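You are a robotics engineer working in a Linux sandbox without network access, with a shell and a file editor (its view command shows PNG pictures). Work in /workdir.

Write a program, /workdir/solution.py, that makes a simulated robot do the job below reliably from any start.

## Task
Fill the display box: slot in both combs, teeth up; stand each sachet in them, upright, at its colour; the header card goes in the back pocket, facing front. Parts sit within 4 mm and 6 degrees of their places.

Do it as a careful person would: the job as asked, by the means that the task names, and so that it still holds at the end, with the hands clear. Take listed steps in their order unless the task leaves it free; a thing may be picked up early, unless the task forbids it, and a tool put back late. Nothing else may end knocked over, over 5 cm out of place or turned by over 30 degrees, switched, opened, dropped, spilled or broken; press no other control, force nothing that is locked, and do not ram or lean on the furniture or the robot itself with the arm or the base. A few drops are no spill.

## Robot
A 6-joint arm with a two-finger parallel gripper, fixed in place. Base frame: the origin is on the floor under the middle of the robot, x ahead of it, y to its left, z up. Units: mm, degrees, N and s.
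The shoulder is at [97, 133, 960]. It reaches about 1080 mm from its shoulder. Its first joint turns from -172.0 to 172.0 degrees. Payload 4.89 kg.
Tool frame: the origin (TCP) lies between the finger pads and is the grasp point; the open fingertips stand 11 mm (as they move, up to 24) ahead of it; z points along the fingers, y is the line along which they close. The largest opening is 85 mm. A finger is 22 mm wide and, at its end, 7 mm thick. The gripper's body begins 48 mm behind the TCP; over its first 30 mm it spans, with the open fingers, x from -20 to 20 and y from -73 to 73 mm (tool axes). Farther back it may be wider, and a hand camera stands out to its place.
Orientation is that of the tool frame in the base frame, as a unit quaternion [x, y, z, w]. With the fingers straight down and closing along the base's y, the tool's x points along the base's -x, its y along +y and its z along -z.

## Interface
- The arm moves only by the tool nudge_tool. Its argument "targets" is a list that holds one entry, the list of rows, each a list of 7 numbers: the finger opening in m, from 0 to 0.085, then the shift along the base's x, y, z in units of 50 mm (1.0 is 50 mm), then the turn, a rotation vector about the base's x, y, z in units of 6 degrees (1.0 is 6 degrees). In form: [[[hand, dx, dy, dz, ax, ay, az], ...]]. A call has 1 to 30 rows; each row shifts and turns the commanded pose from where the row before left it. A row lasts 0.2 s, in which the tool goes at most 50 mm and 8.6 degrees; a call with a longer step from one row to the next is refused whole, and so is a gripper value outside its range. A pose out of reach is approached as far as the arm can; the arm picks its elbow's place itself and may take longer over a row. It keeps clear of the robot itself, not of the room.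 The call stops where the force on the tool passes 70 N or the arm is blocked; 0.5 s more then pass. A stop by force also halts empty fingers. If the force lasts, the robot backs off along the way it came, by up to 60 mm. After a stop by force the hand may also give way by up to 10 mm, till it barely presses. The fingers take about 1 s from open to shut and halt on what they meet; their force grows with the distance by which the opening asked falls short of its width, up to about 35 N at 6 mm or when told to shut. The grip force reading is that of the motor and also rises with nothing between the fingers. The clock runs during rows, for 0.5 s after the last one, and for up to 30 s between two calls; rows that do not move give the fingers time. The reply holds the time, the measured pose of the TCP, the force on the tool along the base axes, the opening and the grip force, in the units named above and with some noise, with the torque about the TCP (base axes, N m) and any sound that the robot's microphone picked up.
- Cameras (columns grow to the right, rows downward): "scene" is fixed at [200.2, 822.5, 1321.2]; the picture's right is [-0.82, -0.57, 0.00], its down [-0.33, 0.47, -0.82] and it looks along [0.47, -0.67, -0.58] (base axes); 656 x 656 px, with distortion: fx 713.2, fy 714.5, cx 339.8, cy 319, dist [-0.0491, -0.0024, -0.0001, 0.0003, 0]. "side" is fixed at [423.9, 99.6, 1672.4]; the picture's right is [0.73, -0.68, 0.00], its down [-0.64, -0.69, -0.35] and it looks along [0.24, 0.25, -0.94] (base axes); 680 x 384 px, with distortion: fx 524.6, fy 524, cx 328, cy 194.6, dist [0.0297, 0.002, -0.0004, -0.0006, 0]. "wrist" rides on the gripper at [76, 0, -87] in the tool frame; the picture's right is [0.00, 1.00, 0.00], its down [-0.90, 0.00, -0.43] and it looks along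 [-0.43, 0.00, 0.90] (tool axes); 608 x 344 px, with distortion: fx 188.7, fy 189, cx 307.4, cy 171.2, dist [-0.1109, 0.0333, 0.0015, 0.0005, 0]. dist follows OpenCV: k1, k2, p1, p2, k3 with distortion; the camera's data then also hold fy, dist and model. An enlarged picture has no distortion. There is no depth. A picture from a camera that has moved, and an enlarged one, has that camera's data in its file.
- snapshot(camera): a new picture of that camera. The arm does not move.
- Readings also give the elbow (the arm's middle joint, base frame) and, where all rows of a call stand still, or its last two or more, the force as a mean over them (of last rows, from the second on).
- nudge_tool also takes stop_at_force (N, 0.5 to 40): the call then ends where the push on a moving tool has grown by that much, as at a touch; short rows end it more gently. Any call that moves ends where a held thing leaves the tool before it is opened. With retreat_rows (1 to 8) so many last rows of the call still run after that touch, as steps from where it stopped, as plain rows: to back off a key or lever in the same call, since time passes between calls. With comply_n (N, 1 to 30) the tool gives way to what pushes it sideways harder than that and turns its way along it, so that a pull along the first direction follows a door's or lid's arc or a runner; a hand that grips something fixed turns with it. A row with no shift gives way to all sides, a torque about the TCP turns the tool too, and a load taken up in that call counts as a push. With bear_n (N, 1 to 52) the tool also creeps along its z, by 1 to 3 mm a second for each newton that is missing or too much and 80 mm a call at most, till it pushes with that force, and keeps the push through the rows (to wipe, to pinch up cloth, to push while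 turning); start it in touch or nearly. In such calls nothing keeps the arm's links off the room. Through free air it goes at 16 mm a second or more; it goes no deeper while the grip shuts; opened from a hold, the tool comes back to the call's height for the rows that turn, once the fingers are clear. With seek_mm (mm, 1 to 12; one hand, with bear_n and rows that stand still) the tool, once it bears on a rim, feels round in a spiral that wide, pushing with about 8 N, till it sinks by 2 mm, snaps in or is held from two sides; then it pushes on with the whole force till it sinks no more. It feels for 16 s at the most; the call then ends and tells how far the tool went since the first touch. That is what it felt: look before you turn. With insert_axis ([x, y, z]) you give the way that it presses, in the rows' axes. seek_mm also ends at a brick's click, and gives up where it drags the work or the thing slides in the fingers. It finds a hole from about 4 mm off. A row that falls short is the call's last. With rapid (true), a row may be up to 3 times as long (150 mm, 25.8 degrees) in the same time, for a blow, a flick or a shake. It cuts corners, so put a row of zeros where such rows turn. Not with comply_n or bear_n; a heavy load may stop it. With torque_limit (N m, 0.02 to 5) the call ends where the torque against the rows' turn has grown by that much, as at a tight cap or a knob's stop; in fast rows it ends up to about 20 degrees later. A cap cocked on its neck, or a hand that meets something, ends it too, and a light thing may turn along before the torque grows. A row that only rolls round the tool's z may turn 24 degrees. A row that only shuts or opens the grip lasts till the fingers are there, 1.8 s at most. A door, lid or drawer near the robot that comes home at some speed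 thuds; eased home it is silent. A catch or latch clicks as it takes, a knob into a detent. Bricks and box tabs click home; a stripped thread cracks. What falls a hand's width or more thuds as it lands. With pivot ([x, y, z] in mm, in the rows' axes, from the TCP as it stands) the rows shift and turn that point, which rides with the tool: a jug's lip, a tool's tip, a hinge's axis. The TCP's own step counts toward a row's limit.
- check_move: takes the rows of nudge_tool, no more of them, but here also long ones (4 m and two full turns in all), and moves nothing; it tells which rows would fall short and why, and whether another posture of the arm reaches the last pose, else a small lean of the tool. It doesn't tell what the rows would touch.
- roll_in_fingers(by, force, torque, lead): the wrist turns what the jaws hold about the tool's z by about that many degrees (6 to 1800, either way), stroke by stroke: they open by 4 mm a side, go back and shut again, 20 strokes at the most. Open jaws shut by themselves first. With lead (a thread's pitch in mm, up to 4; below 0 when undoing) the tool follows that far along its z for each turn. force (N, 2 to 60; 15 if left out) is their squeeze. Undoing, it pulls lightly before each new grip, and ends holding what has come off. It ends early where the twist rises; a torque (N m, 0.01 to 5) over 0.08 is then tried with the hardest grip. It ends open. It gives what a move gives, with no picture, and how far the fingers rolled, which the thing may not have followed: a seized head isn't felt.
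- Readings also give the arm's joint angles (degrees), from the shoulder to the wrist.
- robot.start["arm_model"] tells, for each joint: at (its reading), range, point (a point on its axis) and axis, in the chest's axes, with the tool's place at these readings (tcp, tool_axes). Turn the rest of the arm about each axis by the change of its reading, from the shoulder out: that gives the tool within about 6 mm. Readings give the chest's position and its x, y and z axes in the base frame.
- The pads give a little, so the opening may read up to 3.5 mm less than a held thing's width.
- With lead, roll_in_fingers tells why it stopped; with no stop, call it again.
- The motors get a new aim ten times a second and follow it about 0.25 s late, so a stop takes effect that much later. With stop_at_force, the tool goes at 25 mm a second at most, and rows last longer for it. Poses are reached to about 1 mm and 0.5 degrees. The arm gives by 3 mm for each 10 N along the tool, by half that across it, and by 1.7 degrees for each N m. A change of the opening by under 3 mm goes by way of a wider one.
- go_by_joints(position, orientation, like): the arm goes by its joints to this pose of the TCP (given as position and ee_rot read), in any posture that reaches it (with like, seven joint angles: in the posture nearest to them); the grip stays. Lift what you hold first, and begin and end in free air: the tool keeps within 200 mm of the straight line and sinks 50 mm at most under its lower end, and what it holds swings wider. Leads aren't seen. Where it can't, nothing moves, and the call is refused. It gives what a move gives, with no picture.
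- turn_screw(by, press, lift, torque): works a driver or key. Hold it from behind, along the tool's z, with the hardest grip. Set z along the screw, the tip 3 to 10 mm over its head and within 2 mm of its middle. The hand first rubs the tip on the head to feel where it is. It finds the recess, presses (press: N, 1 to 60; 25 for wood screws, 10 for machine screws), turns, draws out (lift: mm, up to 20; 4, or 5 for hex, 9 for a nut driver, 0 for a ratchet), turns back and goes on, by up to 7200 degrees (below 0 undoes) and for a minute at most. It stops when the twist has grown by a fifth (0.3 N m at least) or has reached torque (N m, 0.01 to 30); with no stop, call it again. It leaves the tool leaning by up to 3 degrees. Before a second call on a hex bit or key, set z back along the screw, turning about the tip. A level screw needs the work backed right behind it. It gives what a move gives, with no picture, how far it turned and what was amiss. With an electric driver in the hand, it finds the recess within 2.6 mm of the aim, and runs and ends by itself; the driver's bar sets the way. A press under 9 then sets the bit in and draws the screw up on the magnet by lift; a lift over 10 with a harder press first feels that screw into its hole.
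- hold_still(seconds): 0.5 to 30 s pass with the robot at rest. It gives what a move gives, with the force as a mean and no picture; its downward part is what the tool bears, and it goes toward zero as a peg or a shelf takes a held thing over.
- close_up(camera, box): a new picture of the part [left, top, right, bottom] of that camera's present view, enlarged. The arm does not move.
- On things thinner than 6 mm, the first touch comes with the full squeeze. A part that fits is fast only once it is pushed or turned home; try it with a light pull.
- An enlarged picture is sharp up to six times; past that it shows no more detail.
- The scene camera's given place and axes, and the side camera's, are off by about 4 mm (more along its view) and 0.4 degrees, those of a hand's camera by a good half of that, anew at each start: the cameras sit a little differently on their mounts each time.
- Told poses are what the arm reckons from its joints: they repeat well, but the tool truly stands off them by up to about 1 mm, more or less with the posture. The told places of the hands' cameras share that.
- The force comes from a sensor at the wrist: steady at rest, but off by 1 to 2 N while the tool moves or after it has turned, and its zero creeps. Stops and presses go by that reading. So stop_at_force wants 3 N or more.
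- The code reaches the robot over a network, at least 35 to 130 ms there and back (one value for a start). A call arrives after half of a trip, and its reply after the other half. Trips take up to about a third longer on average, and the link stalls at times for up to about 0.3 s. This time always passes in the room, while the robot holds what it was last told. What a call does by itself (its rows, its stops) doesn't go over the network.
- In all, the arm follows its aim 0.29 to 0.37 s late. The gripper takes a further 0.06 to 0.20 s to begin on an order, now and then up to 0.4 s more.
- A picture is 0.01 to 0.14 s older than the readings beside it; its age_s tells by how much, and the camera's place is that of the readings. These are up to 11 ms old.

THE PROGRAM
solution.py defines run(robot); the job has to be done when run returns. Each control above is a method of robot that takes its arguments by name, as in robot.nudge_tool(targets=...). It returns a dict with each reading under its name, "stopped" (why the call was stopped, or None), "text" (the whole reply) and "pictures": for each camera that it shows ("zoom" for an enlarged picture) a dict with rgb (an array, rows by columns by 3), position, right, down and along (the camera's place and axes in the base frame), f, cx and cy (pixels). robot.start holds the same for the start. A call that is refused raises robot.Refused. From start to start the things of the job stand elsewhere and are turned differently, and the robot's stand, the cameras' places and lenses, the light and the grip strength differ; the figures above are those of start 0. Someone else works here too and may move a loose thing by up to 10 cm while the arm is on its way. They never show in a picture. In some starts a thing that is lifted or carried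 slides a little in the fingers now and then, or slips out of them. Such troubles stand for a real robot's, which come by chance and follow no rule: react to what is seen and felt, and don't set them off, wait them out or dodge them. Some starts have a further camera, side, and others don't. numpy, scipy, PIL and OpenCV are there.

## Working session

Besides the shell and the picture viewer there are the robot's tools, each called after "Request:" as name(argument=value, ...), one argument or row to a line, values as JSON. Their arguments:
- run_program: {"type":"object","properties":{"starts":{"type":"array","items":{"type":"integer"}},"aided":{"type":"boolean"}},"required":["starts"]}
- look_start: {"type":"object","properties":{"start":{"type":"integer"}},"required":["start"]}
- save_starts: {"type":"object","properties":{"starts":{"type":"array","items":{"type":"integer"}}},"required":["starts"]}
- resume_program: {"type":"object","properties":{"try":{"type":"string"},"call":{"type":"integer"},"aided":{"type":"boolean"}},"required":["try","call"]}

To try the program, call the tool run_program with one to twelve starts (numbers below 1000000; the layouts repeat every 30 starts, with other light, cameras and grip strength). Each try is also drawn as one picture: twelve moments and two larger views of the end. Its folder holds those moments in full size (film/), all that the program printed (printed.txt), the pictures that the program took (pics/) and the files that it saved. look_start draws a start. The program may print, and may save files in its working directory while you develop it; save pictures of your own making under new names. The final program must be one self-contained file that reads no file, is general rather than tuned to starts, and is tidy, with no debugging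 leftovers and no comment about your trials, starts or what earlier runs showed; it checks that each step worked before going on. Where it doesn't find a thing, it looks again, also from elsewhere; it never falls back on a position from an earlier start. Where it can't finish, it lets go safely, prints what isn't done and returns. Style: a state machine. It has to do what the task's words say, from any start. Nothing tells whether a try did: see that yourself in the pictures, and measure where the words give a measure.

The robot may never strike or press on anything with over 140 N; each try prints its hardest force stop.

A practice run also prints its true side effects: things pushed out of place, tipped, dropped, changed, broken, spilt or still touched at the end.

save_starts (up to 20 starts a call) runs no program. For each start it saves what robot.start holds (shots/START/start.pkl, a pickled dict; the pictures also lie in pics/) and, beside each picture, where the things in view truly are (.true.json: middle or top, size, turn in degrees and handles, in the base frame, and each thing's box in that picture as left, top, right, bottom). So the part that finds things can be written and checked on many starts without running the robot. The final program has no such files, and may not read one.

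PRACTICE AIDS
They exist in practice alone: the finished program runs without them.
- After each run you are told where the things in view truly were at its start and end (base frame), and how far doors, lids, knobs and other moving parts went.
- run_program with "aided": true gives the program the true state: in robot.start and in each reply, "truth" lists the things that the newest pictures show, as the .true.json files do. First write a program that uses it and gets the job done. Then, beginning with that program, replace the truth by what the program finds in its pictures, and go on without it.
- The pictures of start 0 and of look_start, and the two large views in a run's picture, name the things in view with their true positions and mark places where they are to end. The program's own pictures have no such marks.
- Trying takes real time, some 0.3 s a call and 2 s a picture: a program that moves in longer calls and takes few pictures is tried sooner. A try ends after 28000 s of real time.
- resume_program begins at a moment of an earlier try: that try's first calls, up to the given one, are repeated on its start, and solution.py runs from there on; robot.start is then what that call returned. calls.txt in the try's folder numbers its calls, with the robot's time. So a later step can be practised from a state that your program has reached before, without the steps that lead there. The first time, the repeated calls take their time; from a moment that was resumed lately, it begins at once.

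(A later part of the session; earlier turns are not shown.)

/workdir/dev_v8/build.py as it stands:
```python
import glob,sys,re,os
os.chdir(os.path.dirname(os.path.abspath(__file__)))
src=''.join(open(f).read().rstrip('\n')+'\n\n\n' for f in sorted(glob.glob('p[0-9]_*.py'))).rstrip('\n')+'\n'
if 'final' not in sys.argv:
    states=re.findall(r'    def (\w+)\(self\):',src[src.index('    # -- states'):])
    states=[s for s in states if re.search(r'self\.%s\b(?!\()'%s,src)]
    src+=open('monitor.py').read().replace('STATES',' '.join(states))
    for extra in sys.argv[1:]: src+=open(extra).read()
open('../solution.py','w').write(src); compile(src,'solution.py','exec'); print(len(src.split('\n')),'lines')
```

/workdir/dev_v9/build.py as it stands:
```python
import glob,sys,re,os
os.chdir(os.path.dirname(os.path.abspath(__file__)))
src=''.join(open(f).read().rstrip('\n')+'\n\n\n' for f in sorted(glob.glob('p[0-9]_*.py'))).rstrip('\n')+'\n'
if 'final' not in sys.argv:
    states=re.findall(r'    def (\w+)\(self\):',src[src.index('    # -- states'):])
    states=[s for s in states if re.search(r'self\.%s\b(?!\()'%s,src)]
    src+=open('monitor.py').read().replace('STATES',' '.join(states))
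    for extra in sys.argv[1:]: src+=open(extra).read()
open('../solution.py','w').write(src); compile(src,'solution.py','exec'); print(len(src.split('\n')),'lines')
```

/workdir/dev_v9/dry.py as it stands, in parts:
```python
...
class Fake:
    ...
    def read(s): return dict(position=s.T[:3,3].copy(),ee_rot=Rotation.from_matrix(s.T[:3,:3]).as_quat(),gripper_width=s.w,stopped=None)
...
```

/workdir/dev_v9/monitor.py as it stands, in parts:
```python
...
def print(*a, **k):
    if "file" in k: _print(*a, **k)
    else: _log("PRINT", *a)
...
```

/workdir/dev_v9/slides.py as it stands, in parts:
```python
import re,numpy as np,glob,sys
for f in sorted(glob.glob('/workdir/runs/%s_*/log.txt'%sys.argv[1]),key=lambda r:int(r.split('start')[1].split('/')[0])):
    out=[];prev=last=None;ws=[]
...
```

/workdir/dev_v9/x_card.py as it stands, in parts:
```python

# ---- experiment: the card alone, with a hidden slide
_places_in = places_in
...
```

```bash
cd /workdir/runs; python3 - <<'E'
import glob,re,collections,os
seen={}
for d in sorted(glob.glob('*_start*')):
    src=open(d+'/solution.py').read() if os.path.exists(d+'/solution.py') else ''
    if '# ---- experiment' in src: continue
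    run,st=d.split('_start')
    if int(run)<10: continue
    txt=open(d+'/printed.txt').read()
    if os.path.exists(d+'/log.txt'): txt=open(d+'/log.txt').read()
    ev=[l.strip()[:90] for l in txt.split('\n') if re.search('between the fingers|left the tool|slid in|no room',l) and not l.startswith('  ')]
    if ev: seen.setdefault(int(st),[]).append((run,ev))
    else: seen.setdefault(int(st),[])
print(len(seen),'starts;',sum(1 for v in seen.values() if v),'with events')
for st,v in sorted(seen.items()):
    if v:
        run,ev=v[0]
        print(st,run,' | '.join(re.sub(r'PRINT |the |green |yellow |red |stopped in row \d+: |; command.*','',e).replace('is not between fingers','GONE').replace('slid in fingers','SLID').replace('held thing left tool','LEFT') for e in ev)[:150])
E
grep -m3 -n "PRINT" /workdir/runs/035_start46/log.txt | cut -c1-200
```

```text
109 starts; 28 with events
1 015 lift: sachet GONE
4 014 lift: LEFT; commanded pose is now 
8 012 grasp: LEFT; commanded pose is now the
10 013 lift: sachet GONE | recover: LEFT; commanded pose is now t
11 012 grasp: sachet GONE
16 011 grasp: header card GONE | recover: LEFT; commanded pose is now t
43 014 carry: LEFT; commanded pose is now the
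46 016 lift: sachet GONE | lift: sachet GONE
66 017 lift: sachet GONE
68 017 lift: sachet GONE
73 015 comb SLID
75 017 lift: comb GONE | lift: sachet GONE
84 018 insert: comb GONE
101 020 sachet SLID
104 019 lift: sachet GONE | lift: sachet GONE
121 035 lift: sachet GONE
125 035 carry: LEFT; commanded pose is now the | fingers have no room at fallen sachet
140 028 sachet SLID
143 028 sachet SLID
145 028 sachet SLID | put_back: LEFT; commanded pose is now 
151 028 lift: sachet GONE
155 033 header card SLID
158 033 lift: comb GONE
201 036 lift: sachet GONE
203 036 lift: sachet GONE
206 036 carry: comb GONE | comb SLID
208 036 sachet SLID | put_back: LEFT; commanded pose is now me
209 036 lift: comb GONE
664:PRINT carry: stopped in row 12: the held thing left the tool; the commanded pose is now the measured one
827:PRINT Not done: header card
```

```bash
cd /workdir/dev; cat p3_fit.py p5_fallen.py
```

```text
# ---------------------------------------------------------------- measuring in pictures

def lens_matrix(picture):
    return np.array([[picture["f"], 0, picture["cx"]], [0, picture["fy"], picture["cy"]], [0, 0, 1]], float)


class View:
    """An undistorted picture. mount is the camera's six-number offset from its told pose."""

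    def __init__(self, picture, mount=None, hand=None):
        self.rgb = np.asarray(picture["rgb"], np.float32)
        self.f, self.centre = picture["f"], np.array([picture["cx"], picture["cy"]])
        if "dist" in picture:
            self.rgb = cv2.undistort(self.rgb, lens_matrix(picture), np.array(picture["dist"], float), None,
                                     lens_matrix(dict(picture, fy=self.f)))
        axes = np.array([picture["right"], picture["down"], picture["along"]], float).T
        self.told = pose(*picture["position"])
        self.told[:3, :3] = Rotation.from_matrix(axes).as_matrix()
        self.mount = np.zeros(6) if mount is None else mount
        self.hand = hand

    @property
    def pose(self):
        return self.told @ pose(*self.mount)

    def project(self, points, camera=None):
        local = transform(inverse(self.pose if camera is None else camera), points)
        return self.centre + self.f * local[..., :2] / np.maximum(local[..., 2:], 1.0)

    def shows(self, points, bodies, own=None, border=3):
        """Which points of the body own lie in the picture, hidden neither by a body nor by the hand."""
        pixels = self.project(points)
        seen = np.all((pixels >= border) & (pixels < np.array(self.rgb.shape[1::-1]) - border), axis=1)
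        for body in [*bodies, *([self.hand] if self.hand else [])]:
            back = inverse(body.pose)
            starts = transform(back, points[seen])[:, None]
            rays = transform(back, self.pose[:3, 3]) - starts
            rays[rays == 0] = 1e-9
            margin = (0.0 if body is own else body.shape.play) - 0.1
            low = (body.shape.blocks[:, 0] - margin - starts) / rays
            high = (body.shape.blocks[:, 1] + margin - starts) / rays
            enter, leave = np.minimum(low, high).max(axis=2), np.maximum(low, high).min(axis=2)
            seen[seen] = ~np.any((np.maximum(enter, 0.002) < leave) & (enter < 0.9), axis=1)
        return seen

    def sample(self, image, pixels):
        pixels = np.asarray(pixels, np.float32)
        return cv2.remap(image, pixels[..., 0], pixels[..., 1], cv2.INTER_LINEAR, borderMode=cv2.BORDER_REPLICATE)

    @cached_property
    def colours(self):
        return colour_maps(self.rgb)

    @cached_property
    def uncovered(self):
        """One where the picture shows the room, zero on the hand and on the border."""
        height, width = self.rgb.shape[:2]
        pixels = grid(np.linspace(0, width - 1, 80), np.linspace(0, height - 1, 60), 0)
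        rays = np.c_[(pixels[:, :2] - self.centre) / self.f, np.ones(len(pixels))]
        seen = self.shows(transform(self.pose, 300 * rays), []).reshape(80, 60).T
        return cv2.resize(seen.astype(np.float32), (width, height), interpolation=cv2.INTER_NEAREST)


class Trace:
    """The visible edge points of a body in one view, and the contrast across each."""

    STEP = 0.5

    def __init__(self, view, body, others):
        self.view = view
        points = transform(body.pose, body.shape.points)
        tangents, lighter = body.shape.tangents @ body.pose[:3, :3].T, body.shape.lighter @ body.pose[:3, :3].T
        pixels = view.project(points)
        along = view.project(points + tangents) - pixels
        length = np.linalg.norm(along, axis=1)
        scale = view.f / np.linalg.norm(points - view.pose[:3, 3], axis=1)
        self.seen = view.shows(points, {body, *others}, body) & (length > 0.15 * scale)
        self.points, self.pixels = points[self.seen], pixels[self.seen]
        self.along = along[self.seen] / length[self.seen, None]
        self.across = self.along[:, ::-1] * (1, -1)
        towards = view.project(self.points + 0.1 * lighter[self.seen]) - self.pixels
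        self.polarity = np.sign(np.round(np.sum(towards * self.across, axis=1), 3))

    def scan(self, reach):
        """Measure the contrast up to reach pixels to either side of each point."""
        self.half = int(np.ceil(reach / self.STEP)) + 2
        offsets = np.arange(-self.half - 6, self.half + 7) * self.STEP
        line = self.pixels[:, None] + offsets[:, None] * self.across[:, None]
        profile = np.mean([self.view.sample(self.view.rgb, line + k * self.along[:, None])
                           for k in (-2, -1, 0, 1, 2)], axis=0)
        slope = gaussian_filter1d(profile, 0.7 / self.STEP, axis=1, order=1)[:, 6:-6] / self.STEP
        level = gaussian_filter1d(profile.mean(axis=2), 2 / self.STEP, axis=1)[:, 6:-6]
        self.slope = np.linalg.norm(slope, axis=2)
        contrast = self.slope / (level + 25)
        wrong_way = self.polarity[:, None] * slope.sum(axis=2) < 0
        self.strength = np.where(wrong_way, 0.3, 1.0) * contrast ** 2 / (contrast ** 2 + 0.07 ** 2)
        self.peaks = np.zeros(self.slope.shape, bool)
        self.peaks[:, 1:-1] = (self.slope[:, 1:-1] >= self.slope[:, :-2]) & (self.slope[:, 1:-1] > self.slope[:, 2:])

    def nearest_edges(self, reach):
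        """The offset in pixels and the strength of the best edge near each point."""
        self.scan(reach)
        offsets = np.arange(-self.half, self.half + 1) * self.STEP
        merit = self.peaks * self.strength * np.exp(-0.5 * (offsets / (0.7 * reach)) ** 2)
        rows, best = np.arange(len(merit)), np.clip(merit.argmax(axis=1), 1, 2 * self.half - 1)
        before, peak, after = (self.slope[rows, best + k] for k in (-1, 0, 1))
        fraction = np.clip(0.5 * (before - after) / np.minimum(before - 2 * peak + after, -1e-6), -0.5, 0.5)
        return offsets[best] + fraction * self.STEP, (self.peaks * self.strength)[rows, best]

    def sensitivity(self, frame):
        """Pixels across each edge for a unit of each of the six motions of a frame."""
        arms = self.points - frame[:3, 3]
        motions = [*frame[:3, :3].T, *(np.radians(np.cross(axis, arms)) for axis in frame[:3, :3].T)]
        return np.stack([np.sum((self.view.project(self.points + 0.1 * motion) - self.pixels) * self.across, axis=1)
                         for motion in motions], axis=1) / 0.1


def traces_of(body, views, others):
    traces = [Trace(view, body, others) for view in views]
    return [trace for trace in traces if len(trace.points) >= 4]


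def search_edges(body, views, others, spans, frame):
    """Try the motions of the frame within spans on a grid; move the body by the best one."""
    traces = traces_of(body, views, others)
    if not traces:
        return
    spans = np.array(spans, float)
    gains = np.concatenate([trace.sensitivity(frame) for trace in traces])
    sweep = spans * np.sqrt(np.mean(gains ** 2, axis=0))
    step = 0.6
    while np.prod(2 * np.ceil(sweep / step) + 1) * len(gains) > 1.5e7:
        step *= 1.15
    axes = [np.linspace(-span, span, 2 * int(np.ceil(pixels / step)) + 1) for span, pixels in zip(spans, sweep)]
    motions = np.stack(np.meshgrid(*axes, indexing="ij"), axis=-1).reshape(-1, 6).astype(np.float32)
    for trace in traces:
        trace.scan(min(150.0, (np.abs(gains) @ spans).max()) + 2)
    ridges = np.concatenate([trace.peaks * trace.strength for trace in traces])
    ridges = maximum_filter1d(ridges, 1 + 2 * int(step / Trace.STEP), axis=1)
    ridges = gaussian_filter1d(ridges, max(0.6, 0.5 * step) / Trace.STEP, axis=1).astype(np.float32)
    half = traces[0].half
    score = np.zeros(len(motions), np.float32)
    for ridge, gain in zip(ridges, (gains / Trace.STEP).astype(np.float32)):
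        score += ridge.take((motions @ gain + (half + 0.5)).astype(np.int32), mode="clip")
    score *= 1 - 0.02 * np.sum((motions / np.maximum(spans, 1e-6)) ** 2, axis=1)
    body.pose = frame @ pose(*motions[score.argmax()]) @ inverse(frame) @ body.pose


def fit_edges(body, views, others, searches, spread):
    """Move the body onto its edges; return the share of them that agree, along the axis where it is least.

    searches lists the spans of coarse searches, and spread how far each of the six motions
    is expected to go. Both are in the body's axes, about the middle of its top.
    """
    offset = pose(z=body.shape.size[2])
    start = body.pose @ offset
    for spans in searches:
        search_edges(body, views, others, spans, body.pose @ offset)
    stiffness = 1 / np.maximum(spread, 1e-3) ** 2
    for reach in (2.5, 2.0, 1.5, 1.5):
        traces = traces_of(body, views, others)
        if not traces:
            return 0.0
        frame = body.pose @ offset
        gains = np.concatenate([trace.sensitivity(frame) for trace in traces])
        offsets, strengths = np.concatenate([trace.nearest_edges(reach) for trace in traces], axis=1)
        gone, motion = twist(inverse(start) @ frame), np.zeros(6)
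        for _ in range(5):
            weights = strengths / (1 + ((offsets - gains @ motion) / (0.35 * reach)) ** 2)
            weighted = gains.T * weights
            motion = np.linalg.solve(weighted @ gains + np.diag(stiffness), weighted @ offsets - stiffness * gone)
        body.pose = frame @ pose(*motion) @ inverse(offset)
    agree = (np.abs(offsets - gains @ motion) < 1.0) & (strengths > 0.35)
    votes = gains[:, :3] ** 2 / np.sum(gains[:, :3] ** 2, axis=1, keepdims=True)
    return float(np.min((agree @ votes + 4 * agree.mean()) / (votes.sum(axis=0) + 4)))


def calibrate(box, views, least):
    """Find the hand camera's offset, and the box's pose, from views of the box, at least so many of which must fit."""
    mount = views[0].mount
    matches = []
    for view in views:
        seen = Body(box.name, BOX, box.pose, box.colour)
        if fit_edges(seen, [view], [], [(16, 16, 0, 0, 0, 2.5), (2, 2, 7, 0, 0, 0)], (9, 9, 5, 0.6, 0.6, 3)) < 0.6:
            continue
        trace = Trace(view, seen, [])
        offsets, strengths = trace.nearest_edges(1.5)
        matches.append((view, transform(inverse(seen.pose), trace.points), trace.across,
                        trace.pixels + offsets[:, None] * trace.across, np.sqrt(strengths)))
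    if len(matches) < least:
        return False
    start = box.pose
    spread = np.r_[2.5, 2.5, 2.5, 0.25, 0.25, 0.25, 20, 20, 10, 5, np.tile([0.3, 0.3, 0.3, 0.05, 0.05, 0.05], len(matches))]

    def box_pose(values):
        return start @ pose(*values[6:9], 0, 0, values[9])

    def misfits(values):
        parts = [values / spread]
        for (view, points, across, pixels, weights), play in zip(matches, values[10:].reshape(-1, 6)):
            camera = view.told @ pose(*values[:6]) @ pose(*play)
            off = np.sum((view.project(transform(box_pose(values), points), camera) - pixels) * across, axis=1)
            parts.append(weights * np.sign(off) * np.sqrt(2 * np.hypot(1, off / 0.5) - 2) * 0.5)
        return np.concatenate(parts)

    values = least_squares(misfits, np.zeros(len(spread)), x_scale=spread, diff_step=1e-4).x
    if np.abs(values / spread).max() > 5:
        return False
    mount[:] = values[:6]
    box.pose = box_pose(values)
    return True


# ---------------------------------------------------------------- finding a sachet that has fallen
# The views vote, cell by cell of the space, for colour that no known thing explains. A plate
# of the label's size is fitted to the votes, and then the whole sachet to its edges.

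CELL, FALL_HEIGHT = 5.0, 160.0
TO_MIDDLE, TO_LABEL = pose(z=SACHET_SIZE[2] / 2), pose(z=(SACHET_SIZE[2] + LABEL_FOOT) / 2)
ON_LABEL = grid(np.linspace(-37, 37, 6), 0, np.linspace(-22, 22, 4))
OFF_LABEL = np.r_[grid((-50, 50), 0, np.linspace(-22, 22, 4)), grid(np.linspace(-37, 37, 5), 0, (-35, 35))]


def explained(view, colour, bodies):
    """One where the view shows that colour on a known thing."""
    mask = np.zeros(view.rgb.shape[:2], np.float32)
    for body in bodies:
        if body.shape is BOX:
            xs = (body.colour.index(colour) - 1) * STRIPE + np.arange(-34, 35, 2)
            points = np.r_[grid(xs, np.arange(*INNER_Y, 2), FLOOR), grid(xs, -BOX_HALF_Y, np.arange(0, RIM, 2))]
        elif colour == ("green" if body.shape is CARD else body.colour):
            points = body.shape.skin(3.0)
        else:
            continue
        points = transform(body.pose, points)
        columns, rows = view.project(points[view.shows(points, bodies, body)]).astype(int).T
        mask[rows, columns] = 1.0
    return cv2.dilate(mask, np.ones((7, 7)))


def votes_for(colour, points, views, bodies):
    """From 1 where all views show unexplained colour to -1 where none shows the colour; hidden points count as 0."""
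    votes = np.zeros(len(points))
    for view in views:
        shade = cv2.morphologyEx(view.colours[colour], cv2.MORPH_CLOSE, np.ones((11, 11)))
        evidence = shade * (2 - 0.85 * explained(view, colour, bodies)) - 1
        seen = view.shows(points, bodies)
        columns, rows = np.round(view.project(points[seen])).astype(int).T
        votes[seen] += evidence[rows, columns] / len(views)
    return votes


def label_poses(votes, cells, count):
    """Poses of the label that the votes favour: unlike ones among random trials, each bettered by trials round it."""
    def ranked(middles, turns):
        on, off = (map_coordinates(votes, np.moveaxis(middles[:, None] + offsets - cells[0], -1, 0) / CELL, order=1, cval=-1.0)
                   for offsets in (np.einsum("nij,pj->npi", turns.as_matrix(), points) for points in (ON_LABEL, OFF_LABEL)))
        ranks = np.argsort(0.6 * off.mean(axis=1) - on.mean(axis=1))
        return middles[ranks], turns[ranks]

    random = np.random.default_rng(0)
    likely = np.maximum(gaussian_filter(np.maximum(votes, 0) ** 2, 1.5), 1e-6).ravel() ** 2
    middles, turns = ranked(cells[random.choice(len(cells), 60000, p=likely / likely.sum())],
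                            Rotation.from_quat(random.normal(size=(60000, 4))))
    for _ in range(count):
        tried = middles[:1], turns[:1]
        for spread in (7.0, 5.0, 4.0, 3.0, 2.0, 1.0):
            parents = np.arange(1500) % min(len(tried[0]), 15)
            scatter = random.normal(0, spread, (2, len(parents), 3))
            tried = ranked(tried[0][parents] + scatter[0] / 2, Rotation.from_rotvec(scatter[1], degrees=True) * tried[1][parents])
        yield pose(*tried[0][0], *tried[1][0].as_rotvec(degrees=True))
        unlike = (np.linalg.norm(middles - middles[0], axis=1) > 25) | (np.abs(turns.apply(Y) @ turns[0].apply(Y)) < 0.9)
        middles, turns = middles[unlike], turns[unlike]


def find_fallen(colour, guess, views, centre, radius, bodies):
    """The likeliest pose of a sachet, at the guess or within radius of the centre on the table, and how well it fits."""
    steps, heights = np.arange(-radius, radius, CELL), np.arange(0, FALL_HEIGHT, CELL)
    cells = grid(steps, steps, heights) + centre
    votes = votes_for(colour, cells, views, bodies).reshape(len(steps), len(steps), len(heights))
    searches, fitted = [(6, 5, 6, 0, 5, 0), (0, 6, 3, 8, 0, 5), (3, 2, 3, 3, 3, 2)], {}
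    for label in itertools.chain([guess @ TO_LABEL], label_poses(votes, cells, 6)):
        for turn in (0, 180):
            sachet = Body(f"{colour} sachet", LOOSE_SACHET, label @ pose(ry=turn) @ inverse(TO_LABEL), colour)
            agreement = fit_edges(sachet, views, bodies, searches, (8, 8, 8, 8, 8, 8))
            agreement *= ramp(colour_match(sachet, views, bodies), 0.0, 0.7) * min(1.0, 1.1 + 0.3 * sachet.pose[2, 2])
            known = any(max(misplacement(sachet, body.pose)) < 8 for body in bodies)
            sunk = sachet.corners()[:, 2].min() < centre[2] - 8
            fitted[sachet] = 0.0 if known or sunk else agreement + 0.1 * (max(misplacement(sachet, guess)) < 8)
        if max(fitted.values()) > SURE_FIT + 0.05:
            break
    sachet = max(fitted, key=fitted.get)
    return sachet.pose, fitted[sachet]
```

```bash
cd /workdir/dev; cp ../solution.py /workdir/final_v1.py; cat monitor.py; cat rep3.py; python3 build.py
```

```text
# ================================================================ development monitor
import pickle as _pk, time as _time, traceback as _tb
_LOG = open("log.txt", "w"); _SHOTS = []; _TRUTH = [None]; _STATE = ["start"]
np.set_printoptions(precision=1, suppress=True, linewidth=200)
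def _log(*a): print(*a, file=_LOG, flush=True)
_print = print
def print(*a, **k):
    if "file" in k: _print(*a, **k)
    else: _log("PRINT", *a)
_NAMES = {"comb": "card comb", "green sachet": "mint sachet", "yellow sachet": "chamomile sachet", "red sachet": "hibiscus sachet"}
def _true(body):
    c = transform(body.pose, body.shape.size * (0, 0, .5))
    T = [t for t in (_TRUTH[0] or []) if t["name"] == _NAMES.get(body.name.split(" in ")[0].replace("back ", "").replace("front ", ""), body.name) and "yaw" in t]
    if not T: return ""
    t = min(T, key=lambda t: norm(t["centre"] - c))
    return "err %s yaw %.1f tilt %s/%.1f" % ((c - t["centre"]) @ pose(rz=heading(body.pose))[:3, :3], wrapped(heading(body.pose) - t["yaw"], 180 if body.shape in (COMB, SACHET) else 360), t["tilt"], lean_of(body.pose))
class _Robot:
    def __init__(s, r): s.r = r; s.start = r.start; s.Refused = r.Refused; s.n = 0; s.last = r.start; _TRUTH[0] = r.start.get("truth"); s.seen = {}
    def __getattr__(s, name):
        def call(**k):
            out = getattr(s.r, name)(**k); s.n += 1
            if out.get("truth"): _TRUTH[0] = out["truth"]
            if name == "nudge_tool":
                s.last = out; rows = np.array(k["targets"][0])
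                extra = [l for l in out["text"].split("\n") if l.split(":")[0] not in ("time_s", "position", "ee_rot", "contact_force", "torque", "gripper_width", "finger_force", "joint angles", "elbow", "chest position", "chest axes", "joints allow a turn about the tool's z of", "mean force")]
                _log("    #%d t%.0f n%d d%s -> %s F%s T%s w%.1f q7 %.0f %s" % (s.n, out["time_s"], len(rows), rows[:, 1:4].sum(0) * 50, out["position"], out["contact_force"], out["torque"], out["gripper_width"], out["joint angles"][-1], " | ".join(e[:110] for e in extra)))
            if out.get("pictures"):
                for cam, pic in out["pictures"].items():
                    pic = dict(pic); pic["jpg"] = cv2.imencode(".jpg", pic.pop("rgb"), [cv2.IMWRITE_JPEG_QUALITY, 96, cv2.IMWRITE_JPEG_SAMPLING_FACTOR, cv2.IMWRITE_JPEG_SAMPLING_FACTOR_444])[1]
                    _SHOTS.append(dict(tag=_STATE[0], cam=k.get("camera"), pic=pic, p=s.last["position"], q=s.last["ee_rot"], w=s.last["gripper_width"], t=s.last["time_s"], truth=out.get("truth"), call=s.n, mount=_JOB[0].arm.mount.copy(),
                                       bodies=[(b.name.split(" in ")[0].replace("back ", "").replace("front ", ""), b.colour, b.pose.copy(), "arm" if b.holder is _JOB[0].arm else "box" if b.holder else None) for b in _JOB[0].bodies]))
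                    _log("    #%d shot %d f %.0f" % (s.n, len(_SHOTS) - 1, pic["f"]))
            return out
        return call
_JOB = [None]
_fit = fit_edges
def fit_edges(body, views, others, searches, spread):
    p0 = body.pose.copy(); a = _fit(body, views, others, searches, spread)
    _log("  fit %s v%d agree %.2f colour %.2f moved %s %s" % (body.name.split(" in ")[0].replace("back ", "").replace("front ", ""), len(views), a, colour_match(body, views, others), twist(inverse(p0) @ body.pose), _true(body)))
    return a
_choose = choose_grip
def choose_grip(*a):
    r = _choose(*a); _log("  grip", r and (r[0][:3, 3], Rotation.from_matrix((r[0] @ DOWN)[:3, :3]).as_euler("ZYX", degrees=True), r[1])); return r
_ff = find_fallen
def find_fallen(colour, guess, views, centre, radius, bodies):
    t = _time.process_time(); r = _ff(colour, guess, views, centre, radius, bodies); b = Body(colour + " sachet", SACHET, r[0], colour)
    if b: _log("PRINT found %.2f" % r[1], transform(b.pose, (0, 0, 40)), "yaw %.0f tilt %.0f lean %.0f z %s" % (heading(b.pose) % 180, np.degrees(np.arccos(b.pose[2, 2])), lean_of(b.pose), np.round([b.corners()[:, 2].min(), b.corners()[:, 2].max()])), _true(b), "cpu %.0f" % (_time.process_time() - t))
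    else: _log("PRINT found nothing")
    _SHOTS[-1]["seek"] = (colour, centre, b.pose)
    return r
_cp = choose_rescue
def choose_rescue(*a):
    t = _time.process_time(); r = _cp(*a); _log("PRINT rescue", r and "open %.0f at %s tilt %.0f/%.0f slot %s" % (r[0].opening, r[1][:3, 3], tilt_of(a[0].pose @ r[1]), tilt_of(r[2] @ r[3] @ r[1]), r[2][:2, 3]), "cpu %.0f" % (_time.process_time() - t)); return r
def _wrap(name):
    f = getattr(Job, name)
    def g(self):
        _STATE[0] = name + (" " + self.part.name if self.part else "")
        _log("STATE", _STATE[0], "|", self.place and self.place.name, "cpu %.0f" % _time.process_time())
        r = f(self)
        if name == "calibrate_camera": _log("  mount", np.round(self.arm.mount, 2).tolist())
        return r
    g.__name__ = name; setattr(Job, name, g)
for _n in "STATES".split(): _wrap(_n)
_move = Arm.move
def _mv(self, *targets, **k):
    r = _move(self, *targets, **k)
    if targets and not r: _log("      miss", twist(inverse(targets[-1]) @ self.pose)[:3], np.round(twist(inverse(targets[-1]) @ self.pose)[3:], 2).tolist())
    return r
Arm.move = _mv
def _judge(job):
    if not _TRUTH[0] or not job.box: return
    T = {}
    for cam in ("scene", "wrist"):
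        for t in job.robot.snapshot(camera=cam)["truth"]: T[t["name"], tuple(np.round(t["centre"]))] = t
    b = [t for t in T.values() if t["name"] == "display box"][0]
    B = pose(*b["centre"][:2], 720, rz=b["yaw"]); worst = [0, 0]; bad = []
    for p in job.places:
        name = _NAMES.get(p.name.split(" in ")[0].replace("back ", "").replace("front ", ""), p.name)
        c = transform(B @ p.local, p.shape.size * (0, 0, .5)); ts = [t for t in T.values() if t["name"] == name]
        if not ts: bad.append(p.name + " unseen"); continue
        t = min(ts, key=lambda t: norm(t["centre"] - c)); e = (t["centre"] - c) @ (B @ p.local)[:3, :3]
        yaw = wrapped(t.get("yaw", 0) - heading(B @ p.local), 360 if p.shape is CARD else 180)
        _log("  final", p.name, e, "tilt", t["tilt"], "yaw %.1f" % yaw)
        worst = np.maximum(worst, [norm(e), np.hypot(t["tilt"], yaw)])
        if norm(e) > 4 or np.hypot(t["tilt"], yaw) > 6: bad.append("%s %s %s/%.0f" % (p.name, e, t["tilt"], yaw))
    _log("TRUE", "BAD" if bad else "ok", worst, bad)
def run(robot):
    _JOB[0] = Job(_Robot(robot))
    try: _JOB[0].run(); _judge(_JOB[0])
    except Exception: _log(_tb.format_exc()); _print(_tb.format_exc()[-600:])
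    finally: _pk.dump(dict(shots=_SHOTS), open("shots.pkl", "wb"))
import sys,glob
for f in sorted(glob.glob('/workdir/runs/%s_start*/log.txt'%sys.argv[1])):
    L=open(f).read().split('\n')
    print(f.split('/')[3][9:],[l for l in L if l.startswith('TRUE')][-1][:110] if any(l.startswith('TRUE') for l in L) else '','|',' ; '.join(l[6:75] for l in L if l.startswith('PRINT') and 'is filled' not in l)[:600], 'TRACEBACK' if any('Traceback' in l for l in L) else '')
1894 lines
```

```bash
cd /workdir/dev; cat p4_find.py
```

```text
# ---------------------------------------------------------------- finding by colour
# A pattern lists (colour, weight, points): where a thing shows that colour, and, with a
# weight below zero, where round it the colour has to end.

FAIR_FIT, SURE_FIT = 0.6, 0.8


def ramp(values, zero, one):
    return np.clip((values - zero) / (one - zero), 0, 1)


def colour_maps(rgb):
    """How well each pixel fits each of the colours that the things have."""
    hue, saturation, value = cv2.split(cv2.cvtColor(cv2.GaussianBlur(rgb, (0, 0), 0.8) / 255, cv2.COLOR_RGB2HSV))
    hue = wrapped(hue - 60) + 60
    maps = {
        "green": ramp(hue, 59, 80) * ramp(hue, 190, 170) * ramp(saturation, 0.12, 0.25),
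        "yellow": ramp(hue, 22, 30) * ramp(hue, 76, 64) * ramp(saturation + hue / 70, 1.22, 1.36),
        "red": ramp(hue, -30, -15) * ramp(hue, 21, 11) * ramp(saturation, 0.42, 0.58),
        "white": ramp(saturation, 0.28, 0.15) * ramp(value, 0.4, 0.7),
    }
    maps["print"] = np.maximum.reduce([maps[colour] for colour in COLOURS])
    return maps


def box_pattern(stripes):
    ys = MIDDLE_Y + np.linspace(-1, 1, 5) * (STRIPE_HALF_Y - 7)
    xs = np.linspace(-1, 1, 3) * (STRIPE / 2 - 6)
    pattern = [(colour, 1 / 3, grid(k * STRIPE + xs, ys, FLOOR)) for k, colour in enumerate(stripes, -1)]
    ring = np.r_[grid(np.array([-1, 1]) * (1.5 * STRIPE + 7), ys, FLOOR),
                 grid(np.linspace(-80, 80, 6), MIDDLE_Y + np.array([-1, 1]) * (STRIPE_HALF_Y + 8), FLOOR)]
    return pattern + [("print", -0.7, ring)]


def comb_pattern():
    teeth, top = (np.arange(SLOTS + 1) - SLOTS / 2) * PITCH, COMB_SIZE[2]
    beyond = grid(np.array([-1, 1]) * (teeth[-1] + PITCH), 0, top)
    return [("white", 1.0, grid(teeth, 0, top)), ("white", -0.8, grid(teeth, (-11, 11), top)),
            ("white", -0.2, grid(teeth[1:] - PITCH / 2, 0, top)), ("white", -0.2, beyond)]


def sheet_pattern(colour, half_length, top, depths):
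    """An upright sheet whose colour reaches its upper edge, and is bare of print at two depths under it."""
    xs = np.linspace(-1, 1, 7) * (half_length - depths[0])
    upper, lower = top - np.array(depths)
    beyond = grid(np.array([-1, 1]) * (half_length + 6), 0, (upper, lower))
    return [(colour, 0.65, grid(xs, 0, upper)), (colour, 0.35, grid(xs, 0, lower)),
            (colour, -0.6, grid(xs, 0, top + 9)), (colour, -0.4, beyond)]


def pattern_of(body):
    if body.shape is BOX:
        return box_pattern(body.colour)
    if body.shape is COMB:
        return comb_pattern()
    if body.shape is CARD:
        return sheet_pattern("green", CARD_SIZE[0] / 2, CARD_SIZE[2], (12, 48))
    return sheet_pattern(body.colour, LABEL_HALF, SACHET_SIZE[2], (6, 36))


def colour_at(views, colour, points):
    """The mean over the views of a colour at an array of points; zero where no view shows one."""
    total, count = np.zeros((2, *points.shape[:-1]), np.float32)
    for view in views:
        pixels = view.project(points)
        valid = view.sample(view.uncovered, pixels)
        total += valid * view.sample(view.colours[colour], pixels)
        count += valid
    return total / np.maximum(count, 1.0)


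def candidates(pattern, views, centre, radius, yaws, cell=2.0, count=1):
    """The best (score, pose) of a pattern that stands level with the centre, within radius of it."""
    half = int(radius / cell)
    margin = int(max(np.linalg.norm(points[:, :2], axis=1).max() for _, _, points in pattern) / cell) + 2
    steps = np.arange(-half - margin, half + margin + 1) * cell
    plane = (grid(steps, steps, 0) + centre).reshape(len(steps), len(steps), 3)
    layers = {(colour, z): None for colour, _, points in pattern for z in points[:, 2]}
    layers = {(colour, z): colour_at(views, colour, plane + z * Z) for colour, z in layers}
    size = 2 * half + 1
    best, best_yaw = np.full((2, size, size), -1.0, np.float32)
    for yaw in yaws:
        score = np.zeros((size, size), np.float32)
        for colour, weight, points in pattern:
            cells = np.round(transform(pose(rz=yaw), points)[:, :2] / cell).astype(int) + margin
            score += weight / len(points) * sum(layers[colour, z][i:i + size, j:j + size]
                                                for (i, j), z in zip(cells, points[:, 2]))
        best_yaw[score > best] = yaw
        best = np.maximum(best, score)
    peaks = np.argwhere((best == cv2.dilate(best, np.ones((9, 9)))) & (best > 0.1))
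    peaks = sorted(peaks, key=lambda peak: -best[tuple(peak)])[:count]
    return [(float(best[i, j]), pose(*plane[i + margin, j + margin], 0, 0, best_yaw[i, j])) for i, j in peaks]


def colour_match(body, views, others):
    """The share of the body's visible coloured points that show their colour."""
    matches = []
    for view, (colour, weight, points) in itertools.product(views, pattern_of(body)):
        points = transform(body.pose, points)
        points = points[view.shows(points, [other for other in others if other is not body])]
        if weight > 0 and len(points):
            matches.extend(view.sample(view.colours[colour], view.project(points)[None])[0])
    return float(np.mean(matches)) if matches else 0.0


def measure(body, views, others, slack=4.0):
    """Refit a body that stands within slack of where it is believed; return how well it fits, zero if it is not there."""
    believed = body.pose
    turn = np.degrees(slack / (body.shape.size[0] / 2))
    search = (slack, slack, 0, 0, 0, turn)
    if body.shape is BOX:
        agreement = fit_edges(body, views, others, [search], np.array([slack, slack, 1, 0, 0, turn]) / 8)
        there = agreement > 0.62
    elif body.shape is COMB:
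        agreement = fit_edges(body, views, others, [search], (slack, slack, 1.0, 0.7, 0.2, turn))
        there = agreement > 0.5
    else:
        searches = [(slack, slack + 4, 0, 5, 0, turn), (1.5, 1.5, 1.5, 3, 0, 0.8)]
        agreement = fit_edges(body, views, others, searches, (slack, slack + 4, 1.0, 3.0, 0.2, turn))
        there = agreement > 0.4 and colour_match(body, views, others) > 0.2
    if not there:
        body.pose = believed
    return agreement * there


def locate(part, views, others):
    """Measure a part from where it is believed and, unless that is a sure fit, from spots round there."""
    believed, fits = part.pose, []
    for shift in ((0, 0), *itertools.product((-6, 6), (-8, 0, 8))):
        part.pose = believed @ pose(*shift)
        fits.append((measure(part, views, others, 5.0), part.pose))
        if fits[-1][0] > SURE_FIT:
            break
    agreement, best = max(fits, key=lambda fit: fit[0])
    part.pose = best if agreement else believed
    return agreement


def stripe_orders():
    return [COLOURS[k:] + COLOURS[:k] for k in range(len(COLOURS))]


def box_candidates(views, centre, radius, heights, cell, count=1):
    """Boxes whose floor stripes would explain the views, the likeliest first."""
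    found = [(score, Body("display box", BOX, matrix, stripes))
             for stripes, height in itertools.product(stripe_orders(), heights)
             for score, matrix in candidates(box_pattern(stripes), views, np.r_[centre[:2], height], radius,
                                             np.arange(0, 360, 1.25 * cell), cell, count)]
    return [box for score, box in sorted(found, key=lambda entry: -entry[0]) if score > 0.45]


def face_box(box, views):
    """The box fitted to its edges, either way round, or None if neither way fits."""
    about_stripes = pose(0, MIDDLE_Y, 0, rz=180) @ pose(0, -MIDDLE_Y, 0)
    options = [box, Body(box.name, BOX, box.pose @ about_stripes, box.colour[::-1])]
    searches = [(8, 8, 0, 0, 0, 4), (3, 3, 14, 0, 0, 0), (3, 3, 2, 0, 0, 1)]
    agreements = [np.mean([fit_edges(option, [view], [], searches, (8, 8, 10, 0, 0, 4)) for view in views])
                  for option in options]
    return options[np.argmax(agreements)] if max(agreements) > 0.5 else None


def face_card(card, views, others):
    """Turn the card's frame so that its print faces -y; return whether a face was seen well enough."""
    lettering = grid(np.linspace(-55, 55, 56), 0, np.linspace(0.45, 0.9, 25) * CARD_SIZE[2])
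    points, vote = transform(card.pose, lettering), 0.0
    for view in views:
        eye = transform(inverse(card.pose), view.pose[:3, 3]) - lettering.mean(axis=0)
        seen = view.shows(points, [other for other in others if other is not card])
        if abs(eye[1]) > 0.25 * norm(eye) and seen.mean() > 0.7:
            shade = np.log(view.sample(view.rgb, view.project(points).reshape(56, 25, 2)).mean(axis=2) + 10)
            detail = (shade - cv2.GaussianBlur(shade, (0, 0), 3)).ravel()[seen].std()
            vote += -eye[1] / norm(eye) * np.clip(np.log(detail / 0.09), -1, 1)
    if vote < 0:
        card.pose = card.pose @ pose(rz=180)
    return abs(vote) > 0.1


def overlaps(part, others):
    length, _, height = part.shape.size
    points = transform(part.pose, grid(np.linspace(-0.4, 0.4, 15) * length, 0, (RACK_TOP, height - 10)))
    return any(body.distance(points) < 6 for body in others)


def find_standing(shape, colour, wanted, views, centre, radius, others):
    """Up to so many parts of one sort that stand in racks and are not among the others, the surest first."""
    name = {COMB: "comb", CARD: "header card"}.get(shape, f"{colour} sachet")
    pattern, fitted = pattern_of(Body(name, shape, None, colour)), {}
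    for score, matrix in candidates(pattern, views, centre, radius, np.arange(0, 180, 3), count=wanted + 6):
        part = Body(name, shape, matrix, colour)
        if score > 0.3 and not overlaps(part, others):
            agreement = measure(part, views, [*others, *fitted], 14.0 if shape is CARD else 8.0)
            if agreement > 0.5 and (shape is not CARD or face_card(part, views, others)):
                fitted[part] = agreement + colour_match(part, views, others)
    found = []
    for part in sorted(fitted, key=fitted.get, reverse=True):
        if not overlaps(part, [*others, *found]):
            found.append(part)
    return found[:wanted]
```

Request:
run_program(
  starts=[211,206,208],
  aided=true,
)

```text
start 211: the program ran to its end; ended at 493 s after 276 calls; force stops 0; side effects: none; picture: runs/037_start211/film.png
truly, at the start (base frame, mm): display box middle [833.0, 386.0, 748.0], turned -47.0 degrees; card comb middle [701.0, 252.0, 745.0], turned -44.0 degrees; card comb middle [726.0, 278.0, 745.0], turned -44.0 degrees; mint sachet middle [841.0, 158.0, 764.0], turned 51.0 degrees; mint sachet middle [570.0, 445.0, 764.0], turned 43.0 degrees; mint sachet middle [913.0, 99.0, 764.0], turned 51.0 degrees; chamomile sachet middle [612.0, 399.0, 764.0], turned 43.0 degrees; chamomile sachet middle [889.0, 119.0, 764.0], turned 51.0 degrees; chamomile sachet middle [549.0, 467.0, 764.0], turned 43.0 degrees; hibiscus sachet middle [865.0, 138.0, 764.0], turned 51.0 degrees; hibiscus sachet middle [591.0, 422.0, 764.0], turned 43.0 degrees; hibiscus sachet middle [634.0, 377.0, 764.0], turned 43.0 degrees; header card middle [641.0, 526.0, 791.0], turned -63.0 degrees; comb rack middle [714.0, 265.0, 728.0],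 turned 46.0 degrees; sachet rack middle [591.0, 422.0, 734.0], turned -47.0 degrees; sachet rack middle [877.0, 128.0, 734.0], turned -39.0 degrees
truly, at the end (base frame, mm): display box middle [829.0, 390.0, 748.0], turned -47.0 degrees; card comb middle [848.0, 409.0, 745.0], turned -47.0 degrees; card comb middle [804.0, 368.0, 745.0], turned -47.0 degrees; mint sachet middle [796.0, 421.0, 776.0], turned 43.0 degrees; mint sachet middle [782.0, 437.0, 776.0], turned 43.0 degrees; mint sachet middle [767.0, 452.0, 776.0], turned 43.0 degrees; chamomile sachet middle [810.0, 405.0, 776.0], turned 43.0 degrees; chamomile sachet middle [840.0, 373.0, 776.0], turned 43.0 degrees; chamomile sachet middle [825.0, 388.0, 776.0], turned 43.0 degrees; hibiscus sachet middle [884.0, 326.0, 776.0], turned 43.0 degrees; hibiscus sachet middle [870.0, 341.0, 776.0], turned 43.0 degrees; hibiscus sachet middle [855.0, 358.0, 776.0], turned 43.0 degrees; header card middle [874.0, 433.0, 791.0], turned -47.0 degrees; comb rack middle [713.0, 265.0, 728.0], turned 46.0 degrees; sachet rack middle [877.0, 128.0, 734.0], turned -39.0 degrees; crimping iron plug middle [1135.0, 350.0, 764.0], turned -135.0 degrees

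start 206: the program ran to its end; ended at 498 s after 296 calls; force stops 0; side effects: none; picture: runs/037_start206/film.png
truly, at the start (base frame, mm): display box middle [756.0, 370.0, 748.0], turned -37.0 degrees; card comb middle [704.0, 211.0, 745.0], turned -42.0 degrees; card comb middle [729.0, 237.0, 745.0], turned -42.0 degrees; mint sachet middle [865.0, 256.0, 764.0], turned 30.0 degrees; mint sachet middle [530.0, 515.0, 764.0], turned 32.0 degrees; mint sachet middle [911.0, 176.0, 764.0], turned 30.0 degrees; chamomile sachet middle [563.0, 462.0, 764.0], turned 32.0 degrees; chamomile sachet middle [896.0, 203.0, 764.0], turned 30.0 degrees; chamomile sachet middle [514.0, 541.0, 764.0], turned 32.0 degrees; hibiscus sachet middle [880.0, 229.0, 764.0], turned 30.0 degrees; hibiscus sachet middle [546.0, 489.0, 764.0], turned 32.0 degrees; hibiscus sachet middle [579.0, 436.0, 764.0], turned 32.0 degrees; header card middle [644.0, 564.0, 791.0], turned -59.0 degrees
truly, at the end (base frame, mm): display box middle [750.0, 373.0, 748.0], turned -37.0 degrees; card comb middle [730.0, 345.0, 745.0], turned -37.0 degrees; card comb middle [766.0, 393.0, 745.0], turned -37.0 degrees; mint sachet middle [696.0, 409.0, 776.0], turned 53.0 degrees; mint sachet middle [714.0, 397.0, 776.0], turned 53.0 degrees; mint sachet middle [679.0, 422.0, 776.0], turned 53.0 degrees; chamomile sachet middle [765.0, 357.0, 776.0], turned 53.0 degrees; chamomile sachet middle [730.0, 382.0, 776.0], turned 53.0 degrees; chamomile sachet middle [748.0, 369.0, 776.0], turned 53.0 degrees; hibiscus sachet middle [799.0, 331.0, 776.0], turned 53.0 degrees; hibiscus sachet middle [783.0, 343.0, 776.0], turned 53.0 degrees; hibiscus sachet middle [816.0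, 317.0, 776.0], turned 53.0 degrees; header card middle [788.0, 423.0, 791.0], turned -37.0 degrees; sachet rack middle [888.0, 216.0, 734.0], turned -60.0 degrees; comb rack middle [716.0, 224.0, 728.0], turned 47.0 degrees; crimping iron plug middle [1064.0, 350.0, 764.0], turned -135.0 degrees
truly, parts that move: crimping iron jaw turns from 16 (shut) to 0 (open) degrees: 16 at the start, 16 to 16 on the way, 16 at the end

start 208: the program ran to its end; ended at 458 s after 272 calls; force stops 0; side effects: none; picture: runs/037_start208/film.png
truly, at the start (base frame, mm): display box middle [749.0, 454.0, 748.0], turned -43.0 degrees; card comb middle [646.0, 353.0, 745.0], turned -51.0 degrees; card comb middle [674.0, 376.0, 745.0], turned -51.0 degrees; mint sachet middle [860.0, 329.0, 764.0], turned 67.0 degrees; mint sachet middle [520.0, 609.0, 764.0], turned 41.0 degrees; mint sachet middle [945.0, 292.0, 764.0], turned 67.0 degrees; chamomile sachet middle [561.0, 562.0, 764.0], turned 41.0 degrees; chamomile sachet middle [916.0, 305.0, 764.0], turned 67.0 degrees; chamomile sachet middle [499.0, 632.0, 764.0], turned 41.0 degrees; hibiscus sachet middle [888.0, 317.0, 764.0], turned 67.0 degrees; hibiscus sachet middle [540.0, 586.0, 764.0], turned 41.0 degrees; hibiscus sachet middle [581.0, 539.0, 764.0], turned 41.0 degrees; header card middle [628.0, 668.0, 791.0], turned -46.0 degrees; comb rack middle [660.0, 364.0, 728.0], turned 39.0 degrees
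truly, at the end (base frame, mm): display box middle [744.0, 458.0, 748.0], turned -44.0 degrees; card comb middle [762.0, 477.0, 745.0], turned -44.0 degrees; card comb middle [720.0, 433.0, 745.0], turned -44.0 degrees; mint sachet middle [694.0, 500.0, 776.0], turned 46.0 degrees; mint sachet middle [678.0, 515.0, 776.0], turned 46.0 degrees; mint sachet middle [709.0, 485.0, 776.0], turned 46.0 degrees; chamomile sachet middle [725.0, 470.0, 776.0], turned 46.0 degrees; chamomile sachet middle [742.0, 456.0, 776.0], turned 46.0 degrees; chamomile sachet middle [756.0, 441.0, 776.0], turned 46.0 degrees; hibiscus sachet middle [801.0, 395.0, 776.0], turned 46.0 degrees; hibiscus sachet middle [787.0, 410.0, 776.0], turned 46.0 degrees; hibiscus sachet middle [773.0, 426.0, 776.0], turned 46.0 degrees; header card middle [786.0, 504.0, 791.0], turned -44.0 degrees; comb rack middle [660.0, 364.0, 728.0], turned 39.0 degrees; crimping iron cord middle [843.0, 645.0, 729.0]; sachet rack middle [904.0, 310.0, 734.0], turned -24.0 degrees
truly, parts that move: crimping iron jaw turns from 16 (shut) to 0 (open) degrees: 16 at the start, 16 to 16 on the way, 16 at the end
```

```bash
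cd /workdir/dev; python3 rep3.py 037; cd ../runs/036_start211; python3 - <<'E'
L=[l.split() for l in open('calls.txt')]
# find the long run of nudges
s=''.join('n' if l[3]=='nudge_tool' else 'P' for l in L); print(s)
E
ls pics | wc -l; ls pics | sed -n 100,110p
```

```text
206 TRUE ok [1.6 0. ] [] | lift: the red sachet is not between the fingers 
208 TRUE ok [2. 1.] [] |  
211 TRUE ok [2.8 0. ] [] |  
nPnPnPnPnPnPnPnPnPnPnPnPnnnnPnPnPPnPnnnnPnnnnPnPnPnnnnPnPnPPnPnnnnPnnnnPnPnnnnnnPnPnnnnnnnPnPnnnnnnPnPnnnnnnnPnPnnnnnnPnPnnnnnnnPnPnnnnnnPnPnnnnPnnnnPnnnnPnnnnPnnnnPnnnnnnnPnPnnnnnnPnPnnnnnnnPnPnnnnnnPnPnnnnnnnPnPnnnnnnPnPnnnnnnnPnPnnnnnnPnPnnnnnnnPnPnnnnnnPnPnnnnnnnPnPnPnPnnnnnnPnPnnnnnnnnnPnPnPnP
162
189_zoom.png
195_zoom.json
195_zoom.png
204_zoom.json
204_zoom.png
206_zoom.json
206_zoom.png
214_zoom.json
214_zoom.png
216_zoom.json
216_zoom.png
```

```bash
cd /workdir/runs/036_start211; ls pics/*.png | sed 's/pics.//;s/_zoom.png//' | tr '\n' ' '; sed -n 136,176p calls.txt | awk '{printf "%s:%s%s ", $1,$2,($4=="close_up"?"P":"")}'; python3 - <<'E'
import cv2,glob,numpy as np
fs=sorted(glob.glob('pics/*_zoom.png'))
n=[int(f[5:8]) for f in fs]
sel=[f for f,k in zip(fs,n) if 134<=k<=178][:12]
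print(sel)
ims=[cv2.imread(f) for f in sel]
ims=[cv2.resize(i,(608,344)) for i in ims]
for i,f in zip(ims,sel): cv2.putText(i,f[5:8],(5,25),0,0.8,(0,255,255),2)
while len(ims)%3: ims.append(ims[0]*0)
cv2.imwrite('/workdir/pics/a.jpg',np.vstack([np.hstack(ims[i:i+3]) for i in range(0,len(ims),3)]))
E
```

```text
000_scene.png 000_side.png 000_wrist.png 002 005 007 010 012 015 018 020 023 025 028 030 036 038 041 042 044 051 057 060 062 068 070 073 074 076 082 088 091 099 102 111 114 122 124 133 136 144 146 155 157 165 167 173 178 184 189 195 204 206 214 216 225 227 235 237 245 248 255 257 266 268 276 278 286 289 296 298 307 309 311 313 321 323 334 336 338 340 136:238.8 137:241.3 138:241.4P 139:244.7 140:244.9P 141:245.9 142:250.3 143:251.5 144:252.7 145:252.8P 146:253.9 147:257.8 148:259.1 149:260.2 150:260.4P 151:261.4 152:265.7 153:266.9 154:268.1 155:268.3P 156:269.3 157:273.3 158:274.5 159:275.7 160:275.8P 161:276.9 162:281.2 163:282.4 164:283.6 165:283.7P 166:284.7 167:289.9 168:292.4 169:293.4 170:294.8 171:296.4 172:298.0 173:298.2P 174:301.2 175:301.3P 176:303.1 ['pics/136_zoom.png', 'pics/144_zoom.png', 'pics/146_zoom.png', 'pics/155_zoom.png', 'pics/157_zoom.png', 'pics/165_zoom.png', 'pics/167_zoom.png', 'pics/173_zoom.png', 'pics/178_zoom.png']
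```

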